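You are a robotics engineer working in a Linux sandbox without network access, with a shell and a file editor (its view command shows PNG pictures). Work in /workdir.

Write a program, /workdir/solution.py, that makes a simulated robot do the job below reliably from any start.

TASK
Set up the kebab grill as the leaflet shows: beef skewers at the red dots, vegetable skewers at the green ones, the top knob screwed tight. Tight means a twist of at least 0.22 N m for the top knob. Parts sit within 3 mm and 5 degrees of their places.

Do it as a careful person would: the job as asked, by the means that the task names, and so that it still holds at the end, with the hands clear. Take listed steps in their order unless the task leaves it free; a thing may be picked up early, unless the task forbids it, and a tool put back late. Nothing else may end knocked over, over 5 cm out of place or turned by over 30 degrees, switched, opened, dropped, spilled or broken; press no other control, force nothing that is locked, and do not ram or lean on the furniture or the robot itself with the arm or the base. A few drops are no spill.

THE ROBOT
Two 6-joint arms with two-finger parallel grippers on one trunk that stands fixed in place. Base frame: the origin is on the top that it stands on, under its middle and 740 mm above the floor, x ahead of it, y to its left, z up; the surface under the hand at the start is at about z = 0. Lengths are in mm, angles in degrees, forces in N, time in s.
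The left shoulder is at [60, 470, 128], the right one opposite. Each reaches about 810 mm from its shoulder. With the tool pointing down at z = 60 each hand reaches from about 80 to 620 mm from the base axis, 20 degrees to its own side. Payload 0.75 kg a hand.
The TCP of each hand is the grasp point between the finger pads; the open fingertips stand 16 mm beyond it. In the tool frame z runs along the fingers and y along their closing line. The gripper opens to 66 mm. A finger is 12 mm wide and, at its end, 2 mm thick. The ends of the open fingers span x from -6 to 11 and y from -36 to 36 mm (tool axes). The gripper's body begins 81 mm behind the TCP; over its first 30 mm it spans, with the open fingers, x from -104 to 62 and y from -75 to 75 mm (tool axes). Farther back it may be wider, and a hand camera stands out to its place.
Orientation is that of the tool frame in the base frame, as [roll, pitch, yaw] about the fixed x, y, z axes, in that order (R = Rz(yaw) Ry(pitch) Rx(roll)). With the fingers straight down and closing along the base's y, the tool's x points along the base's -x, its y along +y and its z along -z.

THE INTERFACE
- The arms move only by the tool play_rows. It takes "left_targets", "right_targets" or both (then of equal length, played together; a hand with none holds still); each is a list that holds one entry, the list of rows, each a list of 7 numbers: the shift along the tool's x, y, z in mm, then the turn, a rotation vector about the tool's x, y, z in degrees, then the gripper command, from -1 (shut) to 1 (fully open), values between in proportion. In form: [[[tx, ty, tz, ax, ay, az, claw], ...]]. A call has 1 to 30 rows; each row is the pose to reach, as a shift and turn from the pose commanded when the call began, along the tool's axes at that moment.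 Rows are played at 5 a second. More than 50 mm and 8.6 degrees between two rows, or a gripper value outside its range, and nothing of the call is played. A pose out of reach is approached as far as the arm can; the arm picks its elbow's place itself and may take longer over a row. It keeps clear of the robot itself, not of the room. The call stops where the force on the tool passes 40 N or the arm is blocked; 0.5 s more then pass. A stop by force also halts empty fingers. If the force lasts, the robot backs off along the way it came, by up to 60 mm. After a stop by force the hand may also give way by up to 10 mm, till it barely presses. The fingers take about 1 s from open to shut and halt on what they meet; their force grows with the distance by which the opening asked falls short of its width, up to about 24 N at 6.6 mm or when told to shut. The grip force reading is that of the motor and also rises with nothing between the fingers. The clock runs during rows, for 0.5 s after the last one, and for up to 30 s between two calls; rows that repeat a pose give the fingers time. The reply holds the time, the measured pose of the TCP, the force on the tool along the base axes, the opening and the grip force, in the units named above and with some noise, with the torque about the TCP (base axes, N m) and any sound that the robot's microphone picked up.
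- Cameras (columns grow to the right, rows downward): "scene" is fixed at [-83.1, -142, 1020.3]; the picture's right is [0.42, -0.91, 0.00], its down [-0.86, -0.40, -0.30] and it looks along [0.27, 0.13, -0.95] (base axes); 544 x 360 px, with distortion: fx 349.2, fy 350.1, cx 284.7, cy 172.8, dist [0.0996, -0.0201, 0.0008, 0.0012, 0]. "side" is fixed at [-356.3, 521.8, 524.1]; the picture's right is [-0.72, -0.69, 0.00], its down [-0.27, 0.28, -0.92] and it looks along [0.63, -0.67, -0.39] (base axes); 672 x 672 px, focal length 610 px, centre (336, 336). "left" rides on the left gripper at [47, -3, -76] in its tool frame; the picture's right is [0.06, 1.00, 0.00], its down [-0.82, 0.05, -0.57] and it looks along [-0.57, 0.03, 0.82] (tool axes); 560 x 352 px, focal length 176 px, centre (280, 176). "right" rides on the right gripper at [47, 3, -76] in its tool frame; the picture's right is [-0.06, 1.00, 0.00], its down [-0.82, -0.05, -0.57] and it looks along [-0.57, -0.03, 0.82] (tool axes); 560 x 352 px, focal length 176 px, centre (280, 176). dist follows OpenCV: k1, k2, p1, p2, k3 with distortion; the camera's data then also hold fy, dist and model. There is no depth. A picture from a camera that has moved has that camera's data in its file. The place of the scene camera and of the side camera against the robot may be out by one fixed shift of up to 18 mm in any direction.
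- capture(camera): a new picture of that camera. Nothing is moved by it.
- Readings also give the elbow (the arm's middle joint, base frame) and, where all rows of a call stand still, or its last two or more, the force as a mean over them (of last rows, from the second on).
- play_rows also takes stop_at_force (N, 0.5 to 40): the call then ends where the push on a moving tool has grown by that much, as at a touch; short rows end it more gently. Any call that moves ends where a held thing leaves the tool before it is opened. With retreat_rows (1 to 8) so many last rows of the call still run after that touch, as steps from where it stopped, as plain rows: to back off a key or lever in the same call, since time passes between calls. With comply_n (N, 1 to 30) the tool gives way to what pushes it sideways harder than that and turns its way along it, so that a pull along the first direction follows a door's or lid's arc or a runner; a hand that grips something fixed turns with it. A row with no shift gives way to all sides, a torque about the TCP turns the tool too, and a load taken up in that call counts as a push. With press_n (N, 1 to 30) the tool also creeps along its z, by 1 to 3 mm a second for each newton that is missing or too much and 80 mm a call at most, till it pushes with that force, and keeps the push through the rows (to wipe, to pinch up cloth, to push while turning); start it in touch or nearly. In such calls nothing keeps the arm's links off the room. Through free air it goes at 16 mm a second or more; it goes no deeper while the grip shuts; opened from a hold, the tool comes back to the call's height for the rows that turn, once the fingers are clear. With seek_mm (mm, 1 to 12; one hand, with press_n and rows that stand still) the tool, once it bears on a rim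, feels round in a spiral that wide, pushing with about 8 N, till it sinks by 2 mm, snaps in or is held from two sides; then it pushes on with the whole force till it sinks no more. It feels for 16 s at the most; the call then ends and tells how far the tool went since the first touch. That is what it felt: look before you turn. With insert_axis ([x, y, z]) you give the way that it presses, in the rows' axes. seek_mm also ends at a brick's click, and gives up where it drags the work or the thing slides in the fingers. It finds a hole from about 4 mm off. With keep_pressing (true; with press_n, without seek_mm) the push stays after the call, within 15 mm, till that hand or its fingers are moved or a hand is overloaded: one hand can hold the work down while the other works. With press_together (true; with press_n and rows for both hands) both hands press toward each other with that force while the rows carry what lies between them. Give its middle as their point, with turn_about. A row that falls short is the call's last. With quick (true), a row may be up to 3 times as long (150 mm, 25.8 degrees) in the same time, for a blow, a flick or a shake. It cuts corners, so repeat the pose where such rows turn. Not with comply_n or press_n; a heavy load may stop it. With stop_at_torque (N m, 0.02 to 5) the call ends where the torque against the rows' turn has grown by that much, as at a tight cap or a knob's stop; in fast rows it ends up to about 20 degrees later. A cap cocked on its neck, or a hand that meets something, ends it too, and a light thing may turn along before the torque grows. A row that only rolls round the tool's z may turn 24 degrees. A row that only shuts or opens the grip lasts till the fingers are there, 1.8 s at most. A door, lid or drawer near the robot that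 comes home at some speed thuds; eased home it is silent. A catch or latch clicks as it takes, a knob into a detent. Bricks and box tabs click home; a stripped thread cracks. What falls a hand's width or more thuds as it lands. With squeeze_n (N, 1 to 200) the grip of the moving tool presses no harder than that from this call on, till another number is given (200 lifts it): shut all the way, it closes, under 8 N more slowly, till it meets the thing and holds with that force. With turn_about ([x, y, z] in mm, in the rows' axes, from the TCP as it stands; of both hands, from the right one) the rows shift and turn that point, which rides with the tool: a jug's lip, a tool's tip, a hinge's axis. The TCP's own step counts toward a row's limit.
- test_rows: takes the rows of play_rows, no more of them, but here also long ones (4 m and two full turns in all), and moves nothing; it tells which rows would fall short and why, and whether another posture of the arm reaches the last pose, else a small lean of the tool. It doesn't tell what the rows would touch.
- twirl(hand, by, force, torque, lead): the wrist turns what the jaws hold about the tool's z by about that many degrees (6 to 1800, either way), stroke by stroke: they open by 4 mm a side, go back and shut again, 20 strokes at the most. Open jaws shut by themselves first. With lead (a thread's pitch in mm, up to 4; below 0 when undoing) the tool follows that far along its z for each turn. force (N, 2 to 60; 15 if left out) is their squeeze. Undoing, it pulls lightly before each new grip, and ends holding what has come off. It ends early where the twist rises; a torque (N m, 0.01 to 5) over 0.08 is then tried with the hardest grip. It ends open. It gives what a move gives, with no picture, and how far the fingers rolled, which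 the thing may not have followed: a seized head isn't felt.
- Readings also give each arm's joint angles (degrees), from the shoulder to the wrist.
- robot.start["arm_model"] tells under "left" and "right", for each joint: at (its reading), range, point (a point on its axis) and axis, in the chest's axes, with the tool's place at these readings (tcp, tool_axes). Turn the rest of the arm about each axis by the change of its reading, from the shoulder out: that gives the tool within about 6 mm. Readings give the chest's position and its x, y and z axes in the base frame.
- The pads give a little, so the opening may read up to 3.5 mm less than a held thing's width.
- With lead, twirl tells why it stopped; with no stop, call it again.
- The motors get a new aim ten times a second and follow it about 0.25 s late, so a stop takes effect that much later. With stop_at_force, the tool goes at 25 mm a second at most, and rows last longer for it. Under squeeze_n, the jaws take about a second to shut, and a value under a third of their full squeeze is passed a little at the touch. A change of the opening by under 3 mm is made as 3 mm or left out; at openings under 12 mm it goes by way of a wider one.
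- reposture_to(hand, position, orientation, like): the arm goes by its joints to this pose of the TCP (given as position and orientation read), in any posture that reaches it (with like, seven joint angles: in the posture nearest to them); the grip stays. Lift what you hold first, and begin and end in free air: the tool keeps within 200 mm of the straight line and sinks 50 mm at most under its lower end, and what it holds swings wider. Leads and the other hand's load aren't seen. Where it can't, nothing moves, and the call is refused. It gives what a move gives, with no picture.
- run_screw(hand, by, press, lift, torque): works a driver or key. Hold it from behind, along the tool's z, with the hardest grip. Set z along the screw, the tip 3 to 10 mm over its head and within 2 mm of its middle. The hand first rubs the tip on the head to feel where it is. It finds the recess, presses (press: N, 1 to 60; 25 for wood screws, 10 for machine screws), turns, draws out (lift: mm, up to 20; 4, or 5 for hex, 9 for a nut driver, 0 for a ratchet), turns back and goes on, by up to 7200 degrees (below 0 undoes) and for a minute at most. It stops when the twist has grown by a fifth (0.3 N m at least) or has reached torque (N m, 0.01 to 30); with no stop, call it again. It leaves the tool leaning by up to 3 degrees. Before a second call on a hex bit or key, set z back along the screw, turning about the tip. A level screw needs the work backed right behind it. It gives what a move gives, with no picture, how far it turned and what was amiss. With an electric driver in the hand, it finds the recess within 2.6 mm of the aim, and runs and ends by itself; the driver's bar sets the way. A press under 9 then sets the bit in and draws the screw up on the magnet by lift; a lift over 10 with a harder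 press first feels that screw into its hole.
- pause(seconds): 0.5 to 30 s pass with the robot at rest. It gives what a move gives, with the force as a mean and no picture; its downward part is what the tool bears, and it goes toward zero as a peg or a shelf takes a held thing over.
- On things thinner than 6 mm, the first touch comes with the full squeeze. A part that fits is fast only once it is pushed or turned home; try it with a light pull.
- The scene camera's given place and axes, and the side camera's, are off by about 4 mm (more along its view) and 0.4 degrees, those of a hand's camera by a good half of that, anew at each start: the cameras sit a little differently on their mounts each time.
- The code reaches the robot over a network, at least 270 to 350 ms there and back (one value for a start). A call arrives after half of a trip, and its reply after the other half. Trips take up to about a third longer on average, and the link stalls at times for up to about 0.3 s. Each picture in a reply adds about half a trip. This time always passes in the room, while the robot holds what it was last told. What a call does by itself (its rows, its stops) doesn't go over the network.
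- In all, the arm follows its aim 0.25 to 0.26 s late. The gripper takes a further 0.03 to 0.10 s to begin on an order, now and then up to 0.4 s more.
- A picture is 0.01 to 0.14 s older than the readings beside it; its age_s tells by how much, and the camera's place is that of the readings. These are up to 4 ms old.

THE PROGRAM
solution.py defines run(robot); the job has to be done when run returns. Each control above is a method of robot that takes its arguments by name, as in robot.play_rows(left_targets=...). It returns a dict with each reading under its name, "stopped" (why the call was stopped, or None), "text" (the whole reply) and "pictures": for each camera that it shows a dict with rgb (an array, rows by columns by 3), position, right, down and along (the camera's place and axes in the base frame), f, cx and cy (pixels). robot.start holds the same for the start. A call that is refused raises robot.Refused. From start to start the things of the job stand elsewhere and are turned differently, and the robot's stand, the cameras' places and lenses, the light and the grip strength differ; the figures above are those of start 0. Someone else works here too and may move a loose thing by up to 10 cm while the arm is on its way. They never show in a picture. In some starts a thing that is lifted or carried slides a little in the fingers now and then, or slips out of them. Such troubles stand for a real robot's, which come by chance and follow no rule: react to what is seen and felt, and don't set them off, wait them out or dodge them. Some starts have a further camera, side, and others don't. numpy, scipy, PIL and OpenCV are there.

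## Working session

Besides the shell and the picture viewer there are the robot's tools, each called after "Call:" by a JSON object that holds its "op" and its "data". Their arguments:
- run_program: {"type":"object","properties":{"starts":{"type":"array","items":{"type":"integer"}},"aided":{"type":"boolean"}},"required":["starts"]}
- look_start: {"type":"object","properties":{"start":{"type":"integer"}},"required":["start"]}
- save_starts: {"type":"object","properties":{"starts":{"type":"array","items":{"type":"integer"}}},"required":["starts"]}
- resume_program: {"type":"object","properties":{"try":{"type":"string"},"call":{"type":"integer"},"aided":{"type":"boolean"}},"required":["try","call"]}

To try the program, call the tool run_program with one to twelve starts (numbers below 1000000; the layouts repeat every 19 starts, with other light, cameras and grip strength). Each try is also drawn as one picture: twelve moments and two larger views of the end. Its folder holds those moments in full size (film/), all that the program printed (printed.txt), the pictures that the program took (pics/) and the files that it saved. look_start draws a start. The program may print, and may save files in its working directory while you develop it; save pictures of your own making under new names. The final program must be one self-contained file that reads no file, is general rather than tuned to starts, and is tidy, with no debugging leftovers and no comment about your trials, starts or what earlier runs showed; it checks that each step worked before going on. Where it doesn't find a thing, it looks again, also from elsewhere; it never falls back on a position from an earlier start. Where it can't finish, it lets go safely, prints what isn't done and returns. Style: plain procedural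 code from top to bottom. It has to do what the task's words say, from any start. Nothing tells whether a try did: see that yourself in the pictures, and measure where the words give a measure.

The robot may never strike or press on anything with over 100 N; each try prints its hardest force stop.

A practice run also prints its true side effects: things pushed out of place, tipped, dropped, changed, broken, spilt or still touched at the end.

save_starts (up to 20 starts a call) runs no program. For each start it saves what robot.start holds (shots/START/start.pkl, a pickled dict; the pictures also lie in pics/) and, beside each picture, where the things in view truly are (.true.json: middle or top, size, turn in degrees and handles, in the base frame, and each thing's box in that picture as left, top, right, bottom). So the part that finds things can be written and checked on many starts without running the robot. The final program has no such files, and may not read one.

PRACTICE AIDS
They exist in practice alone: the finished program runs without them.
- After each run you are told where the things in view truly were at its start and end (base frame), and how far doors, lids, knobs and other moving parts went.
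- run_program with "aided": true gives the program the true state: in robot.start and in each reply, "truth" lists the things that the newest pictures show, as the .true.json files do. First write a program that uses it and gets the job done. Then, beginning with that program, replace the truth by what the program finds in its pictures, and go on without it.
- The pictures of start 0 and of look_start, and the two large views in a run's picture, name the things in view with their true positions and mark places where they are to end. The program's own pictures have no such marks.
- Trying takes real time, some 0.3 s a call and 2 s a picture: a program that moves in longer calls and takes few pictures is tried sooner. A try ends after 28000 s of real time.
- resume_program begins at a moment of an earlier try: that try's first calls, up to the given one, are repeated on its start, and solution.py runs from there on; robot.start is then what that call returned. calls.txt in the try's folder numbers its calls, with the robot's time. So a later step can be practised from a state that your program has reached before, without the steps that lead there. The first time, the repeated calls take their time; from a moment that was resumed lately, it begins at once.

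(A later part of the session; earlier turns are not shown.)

Call:
{"op": "run_program", "data": {"starts": [38,39,40,41,43,44,46,47,49,56], "aided": true}}

```text
start 38: the program ran to its end; ended at 539 s after 210 calls; force stops 0; side effects: none; picture: runs/010_start38/film.png
truly, at the start (base frame, mm): kebab grill base middle [310.0, -8.0, 127.0], turned -89.0 degrees; heater collar middle [470.0, -193.0, 10.0], turned -79.0 degrees; heater guard middle [482.0, 81.0, 82.0], turned 88.0 degrees; drip cup middle [156.0, -282.0, 21.0], turned -40.0 degrees; beef skewer middle [181.0, 241.0, 107.0], turned -70.0 degrees; drip cup middle [235.0, -370.0, 21.0], turned 145.0 degrees; vegetable skewer middle [202.0, 182.0, 107.0], turned -70.0 degrees; drip cup middle [408.0, -336.0, 21.0], turned -175.0 degrees; beef skewer middle [261.0, 203.0, 107.0], turned -70.0 degrees; drip cup middle [245.0, -218.0, 21.0], turned 139.0 degrees; vegetable skewer middle [240.0, 262.0, 107.0], turned -70.0 degrees; drip cup middle [331.0, -214.0, 21.0], turned -30.0 degrees; beef skewer middle [298.0, 283.0, 107.0], turned -70.0 degrees; drip cup middle [143.0, -20.0, 21.0], turned -140.0 degrees; vegetable skewer middle [319.0, 225.0, 107.0], turned -70.0 degrees; top star middle [478.0, 203.0, 8.0], turned 101.0 degrees
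truly, at the end (base frame, mm): kebab grill base middle [310.0, -8.0, 127.0], turned -89.0 degrees; heater collar middle [85.0, -45.0, 10.0], turned 53.0 degrees; heater guard middle [170.0, -102.0, 27.0], turned 35.0 degrees; drip cup middle [156.0, -282.0, 21.0], turned -40.0 degrees; beef skewer middle [181.0, 241.0, 107.0], turned -70.0 degrees; drip cup middle [235.0, -370.0, 21.0], turned 145.0 degrees; vegetable skewer middle [202.0, 182.0, 107.0], turned -70.0 degrees; drip cup middle [349.0, -177.0, 18.0], turned 101.0 degrees; beef skewer middle [261.0, 203.0, 107.0], turned -70.0 degrees; drip cup middle [313.0, -238.0, 19.0], turned -42.0 degrees; vegetable skewer middle [240.0, 262.0, 107.0], turned -70.0 degrees; drip cup middle [7.0, -102.0, 18.0], turned -95.0 degrees; beef skewer middle [113.0, 29.0, 13.0], turned 129.0 degrees; drip cup middle [155.0, -8.0, 21.0], turned -136.0 degrees; vegetable skewer middle [320.0, 223.0, 107.0], turned -63.0 degrees; top star middle [478.0, 203.0, 8.0], turned 101.0 degrees
real 998 cpu 52+2 MB 404

start 39: the program ran to its end; ended at 524 s after 193 calls; force stops 0; side effects: none; picture: runs/010_start39/film.png
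truly, at the start (base frame, mm): kebab grill base middle [229.0, 104.0, 127.0], turned -93.0 degrees; heater collar middle [413.0, -183.0, 10.0], turned -82.0 degrees; heater guard middle [293.0, -71.0, 82.0], turned -75.0 degrees; drip cup middle [211.0, -90.0, 21.0], turned -132.0 degrees; beef skewer middle [208.0, 348.0, 107.0], turned -93.0 degrees; drip cup middle [88.0, -83.0, 21.0], turned 6.0 degrees; vegetable skewer middle [205.0, 287.0, 107.0], turned -93.0 degrees; drip cup middle [109.0, -185.0, 21.0], turned -110.0 degrees; beef skewer middle [266.0, 283.0, 107.0], turned -93.0 degrees; drip cup middle [190.0, -270.0, 21.0], turned -146.0 degrees; vegetable skewer middle [270.0, 345.0, 107.0], turned -93.0 degrees; drip cup middle [299.0, -152.0, 21.0], turned 64.0 degrees; beef skewer middle [331.0, 342.0, 107.0], turned -93.0 degrees; drip cup middle [301.0, -263.0, 21.0], turned -70.0 degrees; vegetable skewer middle [328.0, 280.0, 107.0], turned -93.0 degrees; top star middle [495.0, 261.0, 8.0], turned 78.0 degrees
truly, at the end (base frame, mm): kebab grill base middle [229.0, 104.0, 127.0], turned -93.0 degrees; heater collar middle [335.0, -97.0, 10.0], turned -90.0 degrees; heater guard middle [292.0, -68.0, 82.0], turned -76.0 degrees; drip cup middle [223.0, -338.0, 18.0], turned 146.0 degrees; beef skewer middle [208.0, 348.0, 107.0], turned -93.0 degrees; drip cup middle [321.0, -35.0, 18.0], turned -7.0 degrees; vegetable skewer middle [205.0, 286.0, 107.0], turned -93.0 degrees; drip cup middle [179.0, -52.0, 18.0], turned -7.0 degrees; beef skewer middle [267.0, 283.0, 107.0], turned -93.0 degrees; drip cup middle [187.0, -277.0, 21.0], turned -152.0 degrees; vegetable skewer middle [270.0, 345.0, 107.0], turned -93.0 degrees; drip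 cup middle [298.0, -153.0, 21.0], turned 66.0 degrees; beef skewer middle [454.0, 36.0, 13.0], turned -177.0 degrees; drip cup middle [301.0, -263.0, 21.0], turned -70.0 degrees; vegetable skewer middle [324.0, 284.0, 107.0], turned -99.0 degrees; top star middle [495.0, 261.0, 8.0], turned 78.0 degrees
real 971 cpu 50+2 MB 387

start 40: the program ran to its end; ended at 515 s after 196 calls; force stops 0; side effects: none; picture: runs/010_start40/film.png
truly, at the start (base frame, mm): kebab grill base middle [240.0, 50.0, 127.0], turned 177.0 degrees; heater collar middle [397.0, -118.0, 10.0], turned 152.0 degrees; heater guard middle [450.0, 252.0, 82.0], turned -84.0 degrees; drip cup middle [332.0, -242.0, 21.0], turned 104.0 degrees; beef skewer middle [258.0, 266.0, 107.0], turned -89.0 degrees; drip cup middle [63.0, -281.0, 21.0], turned 78.0 degrees; vegetable skewer middle [259.0, 204.0, 107.0], turned -89.0 degrees; drip cup middle [234.0, -179.0, 21.0], turned -29.0 degrees; beef skewer middle [321.0, 205.0, 107.0], turned -89.0 degrees; drip cup middle [168.0, -285.0, 21.0], turned -28.0 degrees; vegetable skewer middle [320.0, 267.0, 107.0], turned -89.0 degrees; drip cup middle [418.0, -316.0, 21.0], turned -21.0 degrees; beef skewer middle [382.0, 267.0, 107.0], turned -89.0 degrees; drip cup middle [265.0, -367.0, 21.0], turned 57.0 degrees; vegetable skewer middle [383.0, 205.0, 107.0], turned -89.0 degrees; top star middle [522.0, 121.0, 8.0], turned -96.0 degrees
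truly, at the end (base frame, mm): kebab grill base middle [240.0, 50.0, 127.0], turned 177.0 degrees; heater collar middle [473.0, -23.0, 23.0], turned -59.0 degrees; heater guard middle [448.0, 251.0, 82.0], turned -85.0 degrees; drip cup middle [317.0, -56.0, 18.0], turned -104.0 degrees; beef skewer middle [258.0, 266.0, 107.0], turned -89.0 degrees; drip cup middle [63.0, -281.0, 21.0], turned 78.0 degrees; vegetable skewer middle [259.0, 204.0, 107.0], turned -89.0 degrees; drip cup middle [234.0, -179.0, 21.0], turned -29.0 degrees; beef skewer middle [321.0, 205.0, 107.0], turned -89.0 degrees; drip cup middle [-3.0, -316.0, 18.0], turned -100.0 degrees; vegetable skewer middle [322.0, 266.0, 107.0], turned -95.0 degrees; drip cup middle [418.0, -316.0, 21.0], turned -21.0 degrees; beef skewer middle [168.0, 220.0, 13.0], turned -124.0 degrees; drip cup middle [241.0, -120.0, 26.0], turned 120.0 degrees; vegetable skewer middle [383.0, 205.0, 107.0], turned -89.0 degrees; top star middle [522.0, 121.0, 8.0], turned -96.0 degrees
real 945 cpu 47+2 MB 402

start 41: the program ran to its end; ended at 558 s after 207 calls; force stops 0; side effects: none; picture: runs/010_start41/film.png
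truly, at the start (base frame, mm): kebab grill base middle [318.0, 8.0, 127.0], turned -85.0 degrees; heater collar middle [478.0, -206.0, 10.0], turned 13.0 degrees; heater guard middle [482.0, -19.0, 82.0], turned -56.0 degrees; drip cup middle [111.0, -77.0, 21.0], turned -13.0 degrees; beef skewer middle [279.0, 244.0, 107.0], turned -78.0 degrees; drip cup middle [245.0, -186.0, 21.0], turned 157.0 degrees; vegetable skewer middle [292.0, 184.0, 107.0], turned -78.0 degrees; drip cup middle [117.0, -224.0, 21.0], turned 157.0 degrees; beef skewer middle [353.0, 197.0, 107.0], turned -78.0 degrees; drip cup middle [272.0, -323.0, 21.0], turned -37.0 degrees; vegetable skewer middle [339.0, 258.0, 107.0], turned -78.0 degrees; drip cup middle [383.0, -167.0, 21.0], turned -105.0 degrees; beef skewer middle [400.0, 271.0, 107.0], turned -78.0 degrees; drip cup middle [399.0, -361.0, 21.0], turned 105.0 degrees; vegetable skewer middle [413.0, 211.0, 107.0], turned -78.0 degrees; top star middle [581.0, 139.0, 8.0], turned 177.0 degrees
truly, at the end (base frame, mm): kebab grill base middle [318.0, 8.0, 127.0], turned -85.0 degrees; heater collar middle [355.0, -279.0, 10.0], turned -89.0 degrees; heater guard middle [483.0, -21.0, 82.0], turned -51.0 degrees; drip cup middle [144.0, 225.0, 19.0], turned 6.0 degrees; beef skewer middle [279.0, 244.0, 107.0], turned -78.0 degrees; drip cup middle [50.0, 219.0, 18.0], turned -58.0 degrees; vegetable skewer middle [292.0, 184.0, 107.0], turned -78.0 degrees; drip cup middle [218.0, -102.0, 19.0], turned 62.0 degrees; beef skewer middle [353.0, 197.0, 107.0], turned -78.0 degrees; drip cup middle [272.0, -323.0, 21.0], turned -37.0 degrees; vegetable skewer middle [339.0, 258.0, 107.0], turned -78.0 degrees; drip cup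 middle [383.0, -167.0, 21.0], turned -105.0 degrees; beef skewer middle [222.0, 113.0, 13.0], turned 158.0 degrees; drip cup middle [399.0, -367.0, 21.0], turned 108.0 degrees; vegetable skewer middle [410.0, 214.0, 107.0], turned -84.0 degrees; top star middle [581.0, 139.0, 8.0], turned 177.0 degrees
real 1015 cpu 50+2 MB 397

start 43: the program ran to its end; ended at 554 s after 209 calls; force stops 0; side effects: st nut1 was pushed out of place; picture: runs/010_start43/film.png
truly, at the start (base frame, mm): kebab grill base middle [273.0, -16.0, 127.0], turned -93.0 degrees; heater collar middle [452.0, -255.0, 10.0], turned -86.0 degrees; heater guard middle [456.0, -38.0, 82.0], turned 142.0 degrees; drip cup middle [202.0, -194.0, 21.0], turned 65.0 degrees; beef skewer middle [316.0, 215.0, 107.0], turned -62.0 degrees; drip cup middle [174.0, -292.0, 21.0], turned 10.0 degrees; vegetable skewer middle [345.0, 161.0, 107.0], turned -62.0 degrees; drip cup middle [290.0, -184.0, 21.0], turned -98.0 degrees; beef skewer middle [399.0, 189.0, 107.0], turned -62.0 degrees; drip cup middle [318.0, -268.0, 21.0], turned -103.0 degrees; vegetable skewer middle [371.0, 244.0, 107.0], turned -62.0 degrees; drip cup middle [378.0, -172.0, 21.0], turned -99.0 degrees; beef skewer middle [425.0, 273.0, 107.0], turned -62.0 degrees; drip cup middle [246.0, -275.0, 21.0], turned -91.0 degrees; vegetable skewer middle [454.0, 218.0, 107.0], turned -62.0 degrees; top star middle [604.0, 172.0, 8.0], turned 64.0 degrees
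truly, at the end (base frame, mm): kebab grill base middle [273.0, -16.0, 127.0], turned -93.0 degrees; heater collar middle [509.0, -231.0, 10.0], turned 59.0 degrees; heater guard middle [421.0, 40.0, 23.0], turned 167.0 degrees; drip cup middle [202.0, -194.0, 21.0], turned 65.0 degrees; beef skewer middle [138.0, 106.0, 13.0], turned 19.0 degrees; drip cup middle [174.0, -292.0, 21.0], turned 10.0 degrees; vegetable skewer middle [319.0, 317.0, 13.0], turned 137.0 degrees; drip cup middle [290.0, -184.0, 21.0], turned -98.0 degrees; beef skewer middle [399.0, 190.0, 107.0], turned -63.0 degrees; drip cup middle [437.0, -243.0, 19.0], turned 34.0 degrees; vegetable skewer middle [371.0, 245.0, 107.0], turned -63.0 degrees; drip cup middle [378.0, -172.0, 21.0], turned -99.0 degrees; beef skewer middle [426.0, 273.0, 107.0], turned -63.0 degrees; drip cup middle [246.0, -275.0, 21.0], turned -91.0 degrees; vegetable skewer middle [454.0, 218.0, 107.0], turned -63.0 degrees; top star middle [604.0, 172.0, 8.0], turned 64.0 degrees
real 951 cpu 49+2 MB 395

start 44: the program ran to its end; ended at 307 s after 104 calls; force stops 0; side effects: none; picture: runs/010_start44/film.png
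truly, at the start (base frame, mm): kebab grill base middle [238.0, 12.0, 127.0], turned -67.0 degrees; heater collar middle [480.0, -215.0, 10.0], turned -90.0 degrees; heater guard middle [493.0, -15.0, 82.0], turned 40.0 degrees; drip cup middle [126.0, -256.0, 21.0], turned -46.0 degrees; beef skewer middle [210.0, 255.0, 107.0], turned -71.0 degrees; drip cup middle [409.0, -351.0, 21.0], turned 89.0 degrees; vegetable skewer middle [230.0, 197.0, 107.0], turned -71.0 degrees; drip cup middle [260.0, -203.0, 21.0], turned -116.0 degrees; beef skewer middle [289.0, 217.0, 107.0], turned -71.0 degrees; drip cup middle [219.0, -289.0, 21.0], turned 5.0 degrees; vegetable skewer middle [268.0, 276.0, 107.0], turned -71.0 degrees; drip cup middle [369.0, -183.0, 21.0], turned -116.0 degrees; beef skewer middle [327.0, 296.0, 107.0], turned -71.0 degrees; drip cup middle [344.0, -276.0, 21.0], turned 7.0 degrees; vegetable skewer middle [347.0, 238.0, 107.0], turned -71.0 degrees; top star middle [563.0, 196.0, 8.0], turned 11.0 degrees
truly, at the end (base frame, mm): kebab grill base middle [238.0, 12.0, 127.0], turned -67.0 degrees; heater collar middle [238.0, 11.0, 55.0], turned 19.0 degrees; heater guard middle [340.0, -63.0, 22.0], turned 150.0 degrees; drip cup middle [126.0, -256.0, 21.0], turned -46.0 degrees; beef skewer middle [210.0, 255.0, 107.0], turned -71.0 degrees; drip cup middle [409.0, -351.0, 21.0], turned 89.0 degrees; vegetable skewer middle [230.0, 197.0, 107.0], turned -71.0 degrees; drip cup middle [260.0, -203.0, 21.0], turned -116.0 degrees; beef skewer middle [289.0, 217.0, 107.0], turned -71.0 degrees; drip cup middle [219.0, -289.0, 21.0], turned 5.0 degrees; vegetable skewer middle [268.0, 276.0, 107.0], turned -71.0 degrees; drip cup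 middle [384.0, -207.0, 21.0], turned -104.0 degrees; beef skewer middle [327.0, 296.0, 107.0], turned -71.0 degrees; drip cup middle [344.0, -276.0, 21.0], turned 7.0 degrees; vegetable skewer middle [347.0, 238.0, 107.0], turned -71.0 degrees; top star middle [563.0, 196.0, 8.0], turned 11.0 degrees
 8 (right hand): the held thing left the tool; the commanded pose is now the measured one

real 593 cpu 35+1 MB 374

start 46: the program ran to its end; ended at 560 s after 213 calls; force stops 0; side effects: none; picture: runs/010_start46/film.png
truly, at the start (base frame, mm): kebab grill base middle [248.0, 83.0, 127.0], turned -97.0 degrees; heater collar middle [407.0, -207.0, 10.0], turned -102.0 degrees; heater guard middle [432.0, 15.0, 82.0], turned -4.0 degrees; drip cup middle [212.0, -200.0, 21.0], turned -9.0 degrees; beef skewer middle [231.0, 303.0, 107.0], turned -82.0 degrees; drip cup middle [4.0, -106.0, 21.0], turned -95.0 degrees; vegetable skewer middle [240.0, 242.0, 107.0], turned -82.0 degrees; drip cup middle [103.0, -118.0, 21.0], turned -83.0 degrees; beef skewer middle [301.0, 250.0, 107.0], turned -82.0 degrees; drip cup middle [171.0, -314.0, 21.0], turned 31.0 degrees; vegetable skewer middle [293.0, 311.0, 107.0], turned -82.0 degrees; drip cup middle [409.0, -122.0, 21.0], turned -67.0 degrees; beef skewer middle [354.0, 320.0, 107.0], turned -82.0 degrees; drip cup middle [297.0, -258.0, 21.0], turned -46.0 degrees; vegetable skewer middle [363.0, 258.0, 107.0], turned -82.0 degrees; top star middle [535.0, 169.0, 8.0], turned -21.0 degrees
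truly, at the end (base frame, mm): kebab grill base middle [248.0, 83.0, 127.0], turned -97.0 degrees; heater collar middle [372.0, -68.0, 10.0], turned 155.0 degrees; heater guard middle [436.0, 49.0, 23.0], turned 1.0 degrees; drip cup middle [334.0, -231.0, 19.0], turned -135.0 degrees; beef skewer middle [231.0, 303.0, 107.0], turned -82.0 degrees; drip cup middle [4.0, -106.0, 21.0], turned -95.0 degrees; vegetable skewer middle [240.0, 242.0, 107.0], turned -82.0 degrees; drip cup middle [99.0, -112.0, 21.0], turned -79.0 degrees; beef skewer middle [301.0, 250.0, 107.0], turned -82.0 degrees; drip cup middle [162.0, -394.0, 18.0], turned -75.0 degrees; vegetable skewer middle [288.0, 315.0, 107.0], turned -90.0 degrees; drip cup middle [252.0, -41.0, 19.0], turned 175.0 degrees; beef skewer middle [129.0, -139.0, 13.0], turned 122.0 degrees; drip cup middle [297.0, -258.0, 21.0], turned -46.0 degrees; vegetable skewer middle [363.0, 258.0, 107.0], turned -82.0 degrees; top star middle [535.0, 169.0, 8.0], turned -21.0 degrees
real 978 cpu 50+2 MB 396

start 47: the program ran to its end; ended at 706 s after 314 calls; force stops 0; side effects: none; picture: runs/010_start47/film.png
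truly, at the start (base frame, mm): kebab grill base middle [289.0, 22.0, 127.0], turned -76.0 degrees; heater collar middle [174.0, -372.0, 10.0], turned 105.0 degrees; heater guard middle [469.0, -67.0, 82.0], turned -32.0 degrees; drip cup middle [136.0, -150.0, 21.0], turned 179.0 degrees; beef skewer middle [276.0, 251.0, 107.0], turned -92.0 degrees; drip cup middle [444.0, -381.0, 21.0], turned 137.0 degrees; vegetable skewer middle [274.0, 189.0, 107.0], turned -92.0 degrees; drip cup middle [427.0, -265.0, 21.0], turned -142.0 degrees; beef skewer middle [336.0, 186.0, 107.0], turned -92.0 degrees; drip cup middle [191.0, -247.0, 21.0], turned -134.0 degrees; vegetable skewer middle [338.0, 248.0, 107.0], turned -92.0 degrees; drip cup middle [298.0, -159.0, 21.0], turned -66.0 degrees; beef skewer middle [400.0, 246.0, 107.0], turned -92.0 degrees; drip cup middle [326.0, -268.0, 21.0], turned 61.0 degrees; vegetable skewer middle [398.0, 184.0, 107.0], turned -92.0 degrees; top star middle [580.0, 189.0, 8.0], turned 139.0 degrees
truly, at the end (base frame, mm): kebab grill base middle [289.0, 22.0, 127.0], turned -76.0 degrees; heater collar middle [289.0, 21.0, 55.0], turned -87.0 degrees; heater guard middle [288.0, 21.0, 139.0], turned 3.0 degrees; drip cup middle [305.0, 80.0, 66.0], turned 120.0 degrees; beef skewer middle [307.0, 79.0, 155.0], turned -105.0 degrees; drip cup middle [444.0, -381.0, 21.0], turned 137.0 degrees; vegetable skewer middle [275.0, -36.0, 155.0], turned -130.0 degrees; drip cup middle [427.0, -265.0, 21.0], turned -142.0 degrees; beef skewer middle [336.0, 186.0, 107.0], turned -92.0 degrees; drip cup middle [247.0, 66.0, 66.0], turned -31.0 degrees; vegetable skewer middle [249.0, 65.0, 155.0], turned -113.0 degrees; drip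 cup middle [298.0, -159.0, 21.0], turned -66.0 degrees; beef skewer middle [400.0, 246.0, 107.0], turned -92.0 degrees; drip cup middle [273.0, -35.0, 66.0], turned -44.0 degrees; vegetable skewer middle [398.0, 184.0, 107.0], turned -92.0 degrees; top star middle [580.0, 189.0, 8.0], turned 139.0 degrees
real 1329 cpu 65+3 MB 436

start 49: the program ran to its end; ended at 797 s after 329 calls; force stops 0; side effects: none; picture: runs/010_start49/film.png
truly, at the start (base frame, mm): kebab grill base middle [280.0, 12.0, 127.0], turned -83.0 degrees; heater collar middle [481.0, -182.0, 10.0], turned -87.0 degrees; heater guard middle [477.0, 11.0, 82.0], turned -92.0 degrees; drip cup middle [408.0, -182.0, 21.0], turned 91.0 degrees; beef skewer middle [286.0, 323.0, 107.0], turned -93.0 degrees; drip cup middle [118.0, -172.0, 21.0], turned 137.0 degrees; vegetable skewer middle [282.0, 261.0, 107.0], turned -93.0 degrees; drip cup middle [204.0, 209.0, 21.0], turned 12.0 degrees; beef skewer middle [344.0, 258.0, 107.0], turned -93.0 degrees; drip cup middle [308.0, -231.0, 21.0], turned 146.0 degrees; vegetable skewer middle [348.0, 320.0, 107.0], turned -93.0 degrees; drip cup middle [316.0, -328.0, 21.0], turned 11.0 degrees; beef skewer middle [409.0, 316.0, 107.0], turned -93.0 degrees; drip cup middle [142.0, -309.0, 21.0], turned -132.0 degrees; vegetable skewer middle [406.0, 254.0, 107.0], turned -93.0 degrees; top star middle [553.0, 167.0, 8.0], turned -114.0 degrees
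truly, at the end (base frame, mm): kebab grill base middle [280.0, 12.0, 127.0], turned -83.0 degrees; heater collar middle [279.0, 12.0, 55.0], turned -37.0 degrees; heater guard middle [279.0, 11.0, 139.0], turned -83.0 degrees; drip cup middle [408.0, -182.0, 21.0], turned 91.0 degrees; beef skewer middle [286.0, 323.0, 107.0], turned -93.0 degrees; drip cup middle [118.0, -172.0, 21.0], turned 137.0 degrees; vegetable skewer middle [257.0, -44.0, 155.0], turned -168.0 degrees; drip cup middle [303.0, 67.0, 66.0], turned 130.0 degrees; beef skewer middle [344.0, 258.0, 107.0], turned -93.0 degrees; drip cup middle [243.0, 60.0, 66.0], turned -99.0 degrees; vegetable skewer middle [242.0, 59.0, 155.0], turned -106.0 degrees; drip cup middle [256.0, -43.0, 66.0], turned -103.0 degrees; beef skewer middle [62.0, 130.0, 13.0], turned 169.0 degrees; drip cup middle [142.0, -309.0, 21.0], turned -132.0 degrees; vegetable skewer middle [406.0, 254.0, 107.0], turned -93.0 degrees; top star middle [553.0, 167.0, 8.0], turned -114.0 degrees
real 1498 cpu 65+3 MB 432

start 56: the program ran to its end; ended at 541 s after 205 calls; force stops 0; side effects: none; picture: runs/010_start56/film.png
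truly, at the start (base frame, mm): kebab grill base middle [234.0, 17.0, 127.0], turned 39.0 degrees; heater collar middle [430.0, -221.0, 10.0], turned 43.0 degrees; heater guard middle [462.0, 0.0, 82.0], turned -171.0 degrees; drip cup middle [244.0, -201.0, 21.0], turned 104.0 degrees; beef skewer middle [235.0, 292.0, 107.0], turned -92.0 degrees; drip cup middle [96.0, -224.0, 21.0], turned -84.0 degrees; vegetable skewer middle [233.0, 230.0, 107.0], turned -92.0 degrees; drip cup middle [349.0, -180.0, 21.0], turned -90.0 degrees; beef skewer middle [295.0, 227.0, 107.0], turned -92.0 degrees; drip cup middle [383.0, -328.0, 21.0], turned 166.0 degrees; vegetable skewer middle [297.0, 289.0, 107.0], turned -92.0 degrees; drip cup middle [469.0, -390.0, 21.0], turned -151.0 degrees; beef skewer middle [359.0, 287.0, 107.0], turned -92.0 degrees; drip cup middle [222.0, -381.0, 21.0], turned 93.0 degrees; vegetable skewer middle [357.0, 225.0, 107.0], turned -92.0 degrees; top star middle [477.0, 129.0, 8.0], turned -8.0 degrees
truly, at the end (base frame, mm): kebab grill base middle [234.0, 17.0, 127.0], turned 39.0 degrees; heater collar middle [203.0, -522.0, 10.0], turned 79.0 degrees; heater guard middle [492.0, -22.0, 23.0], turned 14.0 degrees; drip cup middle [244.0, -201.0, 21.0], turned 104.0 degrees; beef skewer middle [235.0, 292.0, 107.0], turned -92.0 degrees; drip cup middle [338.0, -461.0, 19.0], turned -155.0 degrees; vegetable skewer middle [233.0, 230.0, 107.0], turned -92.0 degrees; drip cup middle [344.0, -127.0, 21.0], turned -94.0 degrees; beef skewer middle [295.0, 227.0, 107.0], turned -92.0 degrees; drip cup middle [475.0, -307.0, 18.0], turned -133.0 degrees; vegetable skewer middle [393.0, 338.0, 26.0], turned -126.0 degrees; drip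 cup middle [487.0, -405.0, 21.0], turned -156.0 degrees; beef skewer middle [235.0, -155.0, 13.0], turned -94.0 degrees; drip cup middle [222.0, -381.0, 21.0], turned 93.0 degrees; vegetable skewer middle [357.0, 225.0, 107.0], turned -92.0 degrees; top star middle [477.0, 129.0, 8.0], turned -8.0 degrees
real 968 cpu 47+3 MB 398
```

```bash
cd /workdir && ls && ls runs | tail -30 && wc -l src/*.py
```

```text
bak
d1.txt
d2.txt
dimfit.py
dry.py
fake.py
lib.py
mk.sh
pics
runs
shots
solution.py
src
start0
t1.py
t10.py
t11.py
t12.py
t13.py
t14.py
t15.py
t16.py
t17.py
t18.py
t19.py
t2.py
t20.py
t21.py
t22.py
t23.py
t24.py
t25.py
t26.py
t27.py
t28.py
t29.py
t3.py
t30.py
t31.py
t32.py
t33.py
t34.py
t35.py
t36.py
t37.py
t38.py
t39.py
t4.py
t40.py
t41.py
t42.py
t43.py
t44.py
t45.py
t5.py
t6.py
t7.py
t8.py
t9.py
v.py
view
views003.pkl
views003b.pkl
007_start12
007_start5
008_start0
008_start11
008_start12
008_start3
008_start5
008_start9
009_start20
009_start21
009_start23
009_start25
009_start26
009_start27
009_start29
009_start32
009_start33
009_start34
009_start35
009_start36
010_start38
010_start39
010_start40
010_start41
010_start43
010_start44
010_start46
010_start47
010_start49
010_start56
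  113 src/a_kin.py
  165 src/b_plan.py
  159 src/c_see.py
  227 src/d_move.py
  122 src/e_cal.py
   33 src/exp2.py
   46 src/exp_common.py
  138 src/f_parts.py
  231 src/g_survey.py
  387 src/h_work.py
  112 src/kin.py
   47 src/vis0.py
   65 src/x_cal.py
   46 src/x_data.py
   41 src/x_dev.py
   32 src/y_exp1.py
   62 src/y_exp2.py
    9 src/y_full.py
 2035 total
```

```bash
cd /workdir && cat src/a_kin.py src/b_plan.py
```

```text
import numpy as np
import cv2
from scipy import ndimage
from scipy.optimize import least_squares
from scipy.spatial.transform import Rotation

# ---------------------------------------------------------------- geometry and kinematics

HANDS = ("left", "right")
OTHER = {"left": "right", "right": "left"}
SHOULDER = {"left": np.array([60.0, 470.0, 128.0]), "right": np.array([60.0, -470.0, 128.0])}
UPPER, BEND, FORE, TOOL = 305.85, np.radians(11.227), 300.0, 199.7
JOINT_LOW = np.radians([-168, -85, 27, -168, 14, -170.0])
JOINT_HIGH = np.radians([168, 66, 143, 168, 121, 170.0])
UP = np.array([0.0, 0.0, 1.0])
rad, deg, norm = np.radians, np.degrees, np.linalg.norm


def turn(axis, a):
    """Rotations by the angles a about coordinate axis 0, 1 or 2."""
    a = np.asarray(a, float)
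    i, j = (axis + 1) % 3, (axis + 2) % 3
    R = np.zeros(a.shape + (3, 3))
    R[..., axis, axis] = 1
    R[..., i, i] = R[..., j, j] = np.cos(a)
    R[..., j, i] = np.sin(a)
    R[..., i, j] = -np.sin(a)
    return R


def frame(p=(0, 0, 0), R=np.eye(3)):
    p = np.asarray(p, float)
    T = np.zeros(np.broadcast_shapes(p.shape[:-1], R.shape[:-2]) + (4, 4))
    T[..., :3, :3], T[..., :3, 3], T[..., 3, 3] = R, p, 1
    return T


def inv(T):
    return np.linalg.inv(T)


def apply(T, P):
    return np.asarray(P, float) @ np.swapaxes(T[..., :3, :3], -1, -2) + (T[:3, 3] if T.ndim == 2 else T[:, None, :3, 3])


def rotvec(R):
    return Rotation.from_matrix(R).as_rotvec()


def nudge(x):
    """Frame from a shift and a rotation vector."""
    return frame(x[:3], cv2.Rodrigues(np.array(x[3:6], float))[0])


def wrap(a, period=2 * np.pi):
    return (a + period / 2) % period - period / 2


def unit(v):
    return v / np.maximum(norm(v, axis=-1, keepdims=True), 1e-9)


def polar(r, a, z=0.0):
    return np.stack(np.broadcast_arrays(r * np.cos(a), r * np.sin(a), z), -1).astype(float)


def bearing(v):
    return np.arctan2(v[..., 1], v[..., 0])


def chain(h, q):
    """Elbow and wrist places and the rotations of upper arm, forearm, wrist and tool."""
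    q = np.asarray(q, float)
    R1 = turn(2, q[..., 0]) @ turn(1, q[..., 1])
    R2 = R1 @ turn(1, q[..., 2]) @ turn(2, q[..., 3])
    R3 = R2 @ turn(1, q[..., 4])
    elbow = SHOULDER[h] + UPPER * (R1 @ np.array([np.sin(BEND), 0, np.cos(BEND)]))
    return elbow, elbow + FORE * R2[..., 2], R1, R2, R3, R3 @ turn(2, q[..., 5])


def fk(h, q):
    _, wrist, _, _, _, R = chain(h, q)
    return frame(wrist + TOOL * R[..., 2], R)


def ik(h, T):
    """Elbow-up joint angles for tool poses; out of reach the elbow comes out straight."""
    w = T[..., :3, 3] - TOOL * T[..., :3, 2] - SHOULDER[h]
    c = np.clip(((w * w).sum(-1) - UPPER ** 2 - FORE ** 2) / (2 * UPPER * FORE), -1, 1)
    e = np.arccos(c)
    s = np.arctan2(np.hypot(w[..., 0], w[..., 1]), w[..., 2]) - np.arctan2(FORE * np.sin(e), UPPER + FORE * c)
    M = np.swapaxes(turn(2, bearing(w)) @ turn(1, s + e), -1, -2) @ T[..., :3, :3]
    return np.stack([bearing(w), s - BEND, e + BEND, np.arctan2(M[..., 1, 2], M[..., 0, 2]),
                     np.arccos(np.clip(M[..., 2, 2], -1, 1)), np.arctan2(M[..., 2, 1], -M[..., 2, 0])], -1)


def jacobian(h, q, point=None):
    elbow, wrist, R1, R2, R3, R = chain(h, q)
    point = wrist + TOOL * R[:, 2] if point is None else point
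    axes = np.array([UP, R1[:, 1], R1[:, 1], R2[:, 2], R2[:, 1], R3[:, 2]])
    at = np.array([SHOULDER[h], SHOULDER[h], elbow, wrist, wrist, wrist])
    return np.vstack([np.cross(axes, point - at).T, axes.T])


def tool_axes(azimuth, tilt, roll=0.0):
    """Tool pointing down with its tip swung toward the azimuth; at roll 0 its camera hangs underneath."""
    return turn(2, azimuth) @ turn(1, np.pi - np.asarray(tilt)) @ turn(2, roll)


def read_pose(reply, h):
    return frame(reply[h + "_position"], Rotation.from_euler("xyz", reply[h + "_orientation"], degrees=True).as_matrix())


# ---------------------------------------------------------------- clearance and path planning

arms = {h: {} for h in HANDS}
posts = {}      # name -> upright cylinders as rows of x, y, radius, foot, top
slabs = {}      # name -> (frame, half sizes) of a box
dice = np.random.default_rng(0)

BODY = np.array([[x, y, -86, 16] for x in (-10, 10) for y in np.linspace(-61, 61, 8)]
                + [[53, 0, -82, 11], [35, 0, -86, 6], [24, 0, -97, 9], [-14, 0, -117, 30], [-26, 0, -96, 16],
                   [0, 0, -160, 42], [0, 0, -200, 42], [-55, 0, -124, 16]]
                + [[x, y, z, 19] for x, z in ((-80, -122), (-96, -113)) for y in (-10, 10)], float)
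LEVERS = np.array([500, 500, 400, 150, 220, 100.0])


def hand_balls(opening):
    """Balls (x, y, z, radius) that fill the fingers and the gripper, in the tool frame."""
    rows = []
    for z in (15, 11, 6, 0, -8, -17, -28, -40, -50, -64):
        grow = min(16 - z, 62) * 24 / 62
        r = 1 + grow / 2
        wide = max((6 + grow if z > -60 else 22) - r, 0)
        rows += [[x, s * (opening / 2 + r), z, r] for x in (-wide, 0, wide) for s in (-1, 1)]
    return np.vstack([rows, BODY])


def arm_balls(h, q, balls):
    """Centres and radii of the balls of the hand and the two links, for rows of joint angles."""
    elbow, wrist, _, _, _, R = chain(h, q)
    hand = apply(frame(wrist + TOOL * R[..., 2], R), balls[:, :3])
    t = np.linspace(0, 1, 8)[None, :-1, None]
    fore = elbow[:, None] + t * (wrist - elbow)[:, None]
    upper = elbow[:, None] + t[:, 1:6] * (SHOULDER[h] - elbow)[:, None]
    return np.concatenate([hand, fore, upper], 1), np.r_[balls[:, 3], 55, 48, 32, 30, 30, 38, 42, np.full(5, 48)]


def arm_posts(h, q=None):
    """The arm without its load, as upright cylinders."""
    C, radii = arm_balls(h, (arms[h]["q"] if q is None else q)[None], hand_balls(arms[h]["opening"]))
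    return np.c_[C[0, :, :2], radii, C[0, :, 2] - radii, C[0, :, 2] + radii]


def gap_to_posts(C, radii, rows):
    dr = np.hypot(C[..., 0, None] - rows[:, 0], C[..., 1, None] - rows[:, 1]) - rows[:, 2]
    dz = np.maximum(rows[:, 3] - C[..., 2, None], C[..., 2, None] - rows[:, 4])
    d = np.hypot(np.maximum(dr, 0), np.maximum(dz, 0)) + np.minimum(np.maximum(dr, dz), 0)
    return (d.min(-1) - radii).min(-1)


def joint_room(h, q):
    """How many degrees the joints are from the ends of their ranges, and the wrist from the waist's axis."""
    read = q - arms[h]["offset"]
    out = UPPER * np.sin(q[..., 1] + BEND) + FORE * np.sin(q[..., 1] + q[..., 2])
    return np.minimum(deg(np.minimum(read - JOINT_LOW, JOINT_HIGH - read).min(-1)), (out - 65) / 5)


def clearance(h, q, balls=None, skip=(), give=0.0):
    """Least gap between the arm with its load and all else, for rows of joint angles; -99 outside the joints' ranges."""
    q = np.atleast_2d(q)
    gap = np.full(len(q), -99.0)
    ok = joint_room(h, q) >= -give
    if not ok.any():
        return gap
    if balls is None:
        balls = np.vstack([hand_balls(arms[h]["opening"]), arms[h]["load"]])
    C, radii = arm_balls(h, q[ok], balls)
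    C = C.astype(np.float32)
    n = len(balls)
    least = (C[..., 2] - radii).min(1)
    rows = np.array([r for name, group in posts.items() if name not in skip for r in group], np.float32)
    least = np.minimum(least, gap_to_posts(C, radii, rows))
    least = np.minimum(least, gap_to_posts(C[:, :n], radii[:n], np.array(
        [[*SHOULDER[h][:2], 108, 0, 20], [*SHOULDER[h][:2], 70, 0, 175]], np.float32)))
    for name, (T, half) in slabs.items():
        if name not in skip:
            d = np.abs((C - T[:3, 3].astype(np.float32)) @ T[:3, :3].astype(np.float32)) - half
            least = np.minimum(least, (norm(np.maximum(d, 0), axis=-1) + np.minimum(d.max(-1), 0) - radii).min(1))
    big = np.flatnonzero(radii[:n] > 8)
    own = norm(C[:, big, None] - C[:, None, [n + 1, n + 2, n + 3, n + 4, n + 7, n + 8, n + 9, n + 10]], axis=-1)
    least = np.minimum(least, 5 * (own - radii[big, None] - 30).min((1, 2)))
    mate = OTHER[h]
    if mate not in skip:
        D, sizes = arm_balls(mate, arms[mate]["q"][None], np.vstack([hand_balls(arms[mate]["opening"]), arms[mate]["load"]]))
        D, sizes = D[0, sizes > 4].astype(np.float32), sizes[sizes > 4]
        square = (C * C).sum(-1)[..., None] + (D * D).sum(-1) - 2 * C @ D.T
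        least = np.minimum(least, ((np.sqrt(np.maximum(square, 0)) - sizes).min(-1) - radii).min(1) - 15)
    gap[ok] = least
    return gap


def find_path(h, start, goal, joints_of, weights, low, high, margin=20.0):
    """Joint angles along a clear path between two configurations, or None."""
    ends = np.array([start, goal])
    give = max(0.1 - joint_room(h, joints_of(ends)[0]), 0)
    slack = np.minimum(clearance(h, joints_of(ends), give=give), margin) - 1.5
    if slack[1] < -20:
        return None

    def between(a, b, step=12.0):
        return np.linspace(a, b, int(norm((b - a) * weights) / step) + 2)

    def clear(a, b):
        c = between(a, b)
        q = joints_of(c)
        if np.abs(np.diff(q, axis=0)).max() > 0.5:
            return False
        need = np.minimum((slack + 0.15 * norm((c[:, None] - ends) * weights, axis=-1)).min(1), margin)
        return all((clearance(h, q[k::4], give=give) >= need[k::4]).all() for k in (2, 0, 1, 3) if k < len(q))

    route = [start, goal] if clear(start, goal) else None
    trees = [[(start, -1)], [(goal, -1)]]
    for n in range(0 if route else 500):
        tree, mate = trees[n % 2], trees[1 - n % 2]
        aim = dice.uniform(low, high)
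        if n % 3:
            aim = np.clip(ends[0] + dice.uniform() * (ends[1] - ends[0]) + dice.normal(0, 130, len(aim)) / weights, low, high)
        i = int(np.argmin([norm((c - aim) * weights) for c, _ in tree]))
        aim = tree[i][0] + (aim - tree[i][0]) * min(1, dice.uniform(50, 220) / norm((aim - tree[i][0]) * weights))
        if not clear(tree[i][0], aim):
            continue
        tree.append((aim, i))
        j = int(np.argmin([norm((c - aim) * weights) for c, _ in mate]))
        if clear(aim, mate[j][0]):
            halves = []
            for t, k in ((tree, len(tree) - 1), (mate, j)):
                halves.append([])
                while k >= 0:
                    halves[-1].append(t[k][0])
                    k = t[k][1]
            route = halves[n % 2][::-1] + halves[1 - n % 2]
            break
    if route is None:
        return None
    for _ in range(30 if len(route) > 2 else 0):
        i, j = sorted(dice.choice(len(route) - 1, 2, replace=False))
        a = route[i] + dice.uniform() * (route[i + 1] - route[i])
        b = route[j] + dice.uniform() * (route[j + 1] - route[j])
        if clear(a, b):
            route = route[:i + 1] + [a, b] + route[j + 1:]
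    return joints_of(np.vstack([start] + [between(a, b, 5.0)[1:] for a, b in zip(route, route[1:])]))


def free_path(h, q, margin=20.0):
    return find_path(h, arms[h]["q"], q, lambda c: c, LEVERS, JOINT_LOW, JOINT_HIGH, margin)


def level_path(h, T, margin=20.0):
    """A path on which the tool turns about the vertical alone, so that its load stays upright."""
    now = fk(h, arms[h]["q"])
    spin = T[:3, :3] @ now[:3, :3].T
    angle = np.arctan2(spin[1, 0] - spin[0, 1], spin[0, 0] + spin[1, 1])
    lean = rotvec(turn(2, -angle) @ spin)
    for total in (angle, angle - np.sign(angle) * 2 * np.pi):
        start, goal = np.r_[now[:3, 3], 0, 0], np.r_[T[:3, 3], total, 1]

        def joints_of(c):
            return ik(h, frame(c[:, :3], turn(2, c[:, 3]) @ Rotation.from_rotvec(c[:, 4:] * lean).as_matrix() @ now[:3, :3]))

        low = np.r_[np.minimum(start, goal)[:3] - [200, 200, 20], min(total, 0) - 1, 0]
        high = np.r_[np.maximum(start, goal)[:3] + [200, 200, 220], max(total, 0) + 1, 1]
        path = find_path(h, start, goal, joints_of, np.array([1, 1, 1, 170, 1 + 200 * norm(lean)]), low, high, margin)
        if path is not None:
            return path
    return None
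```

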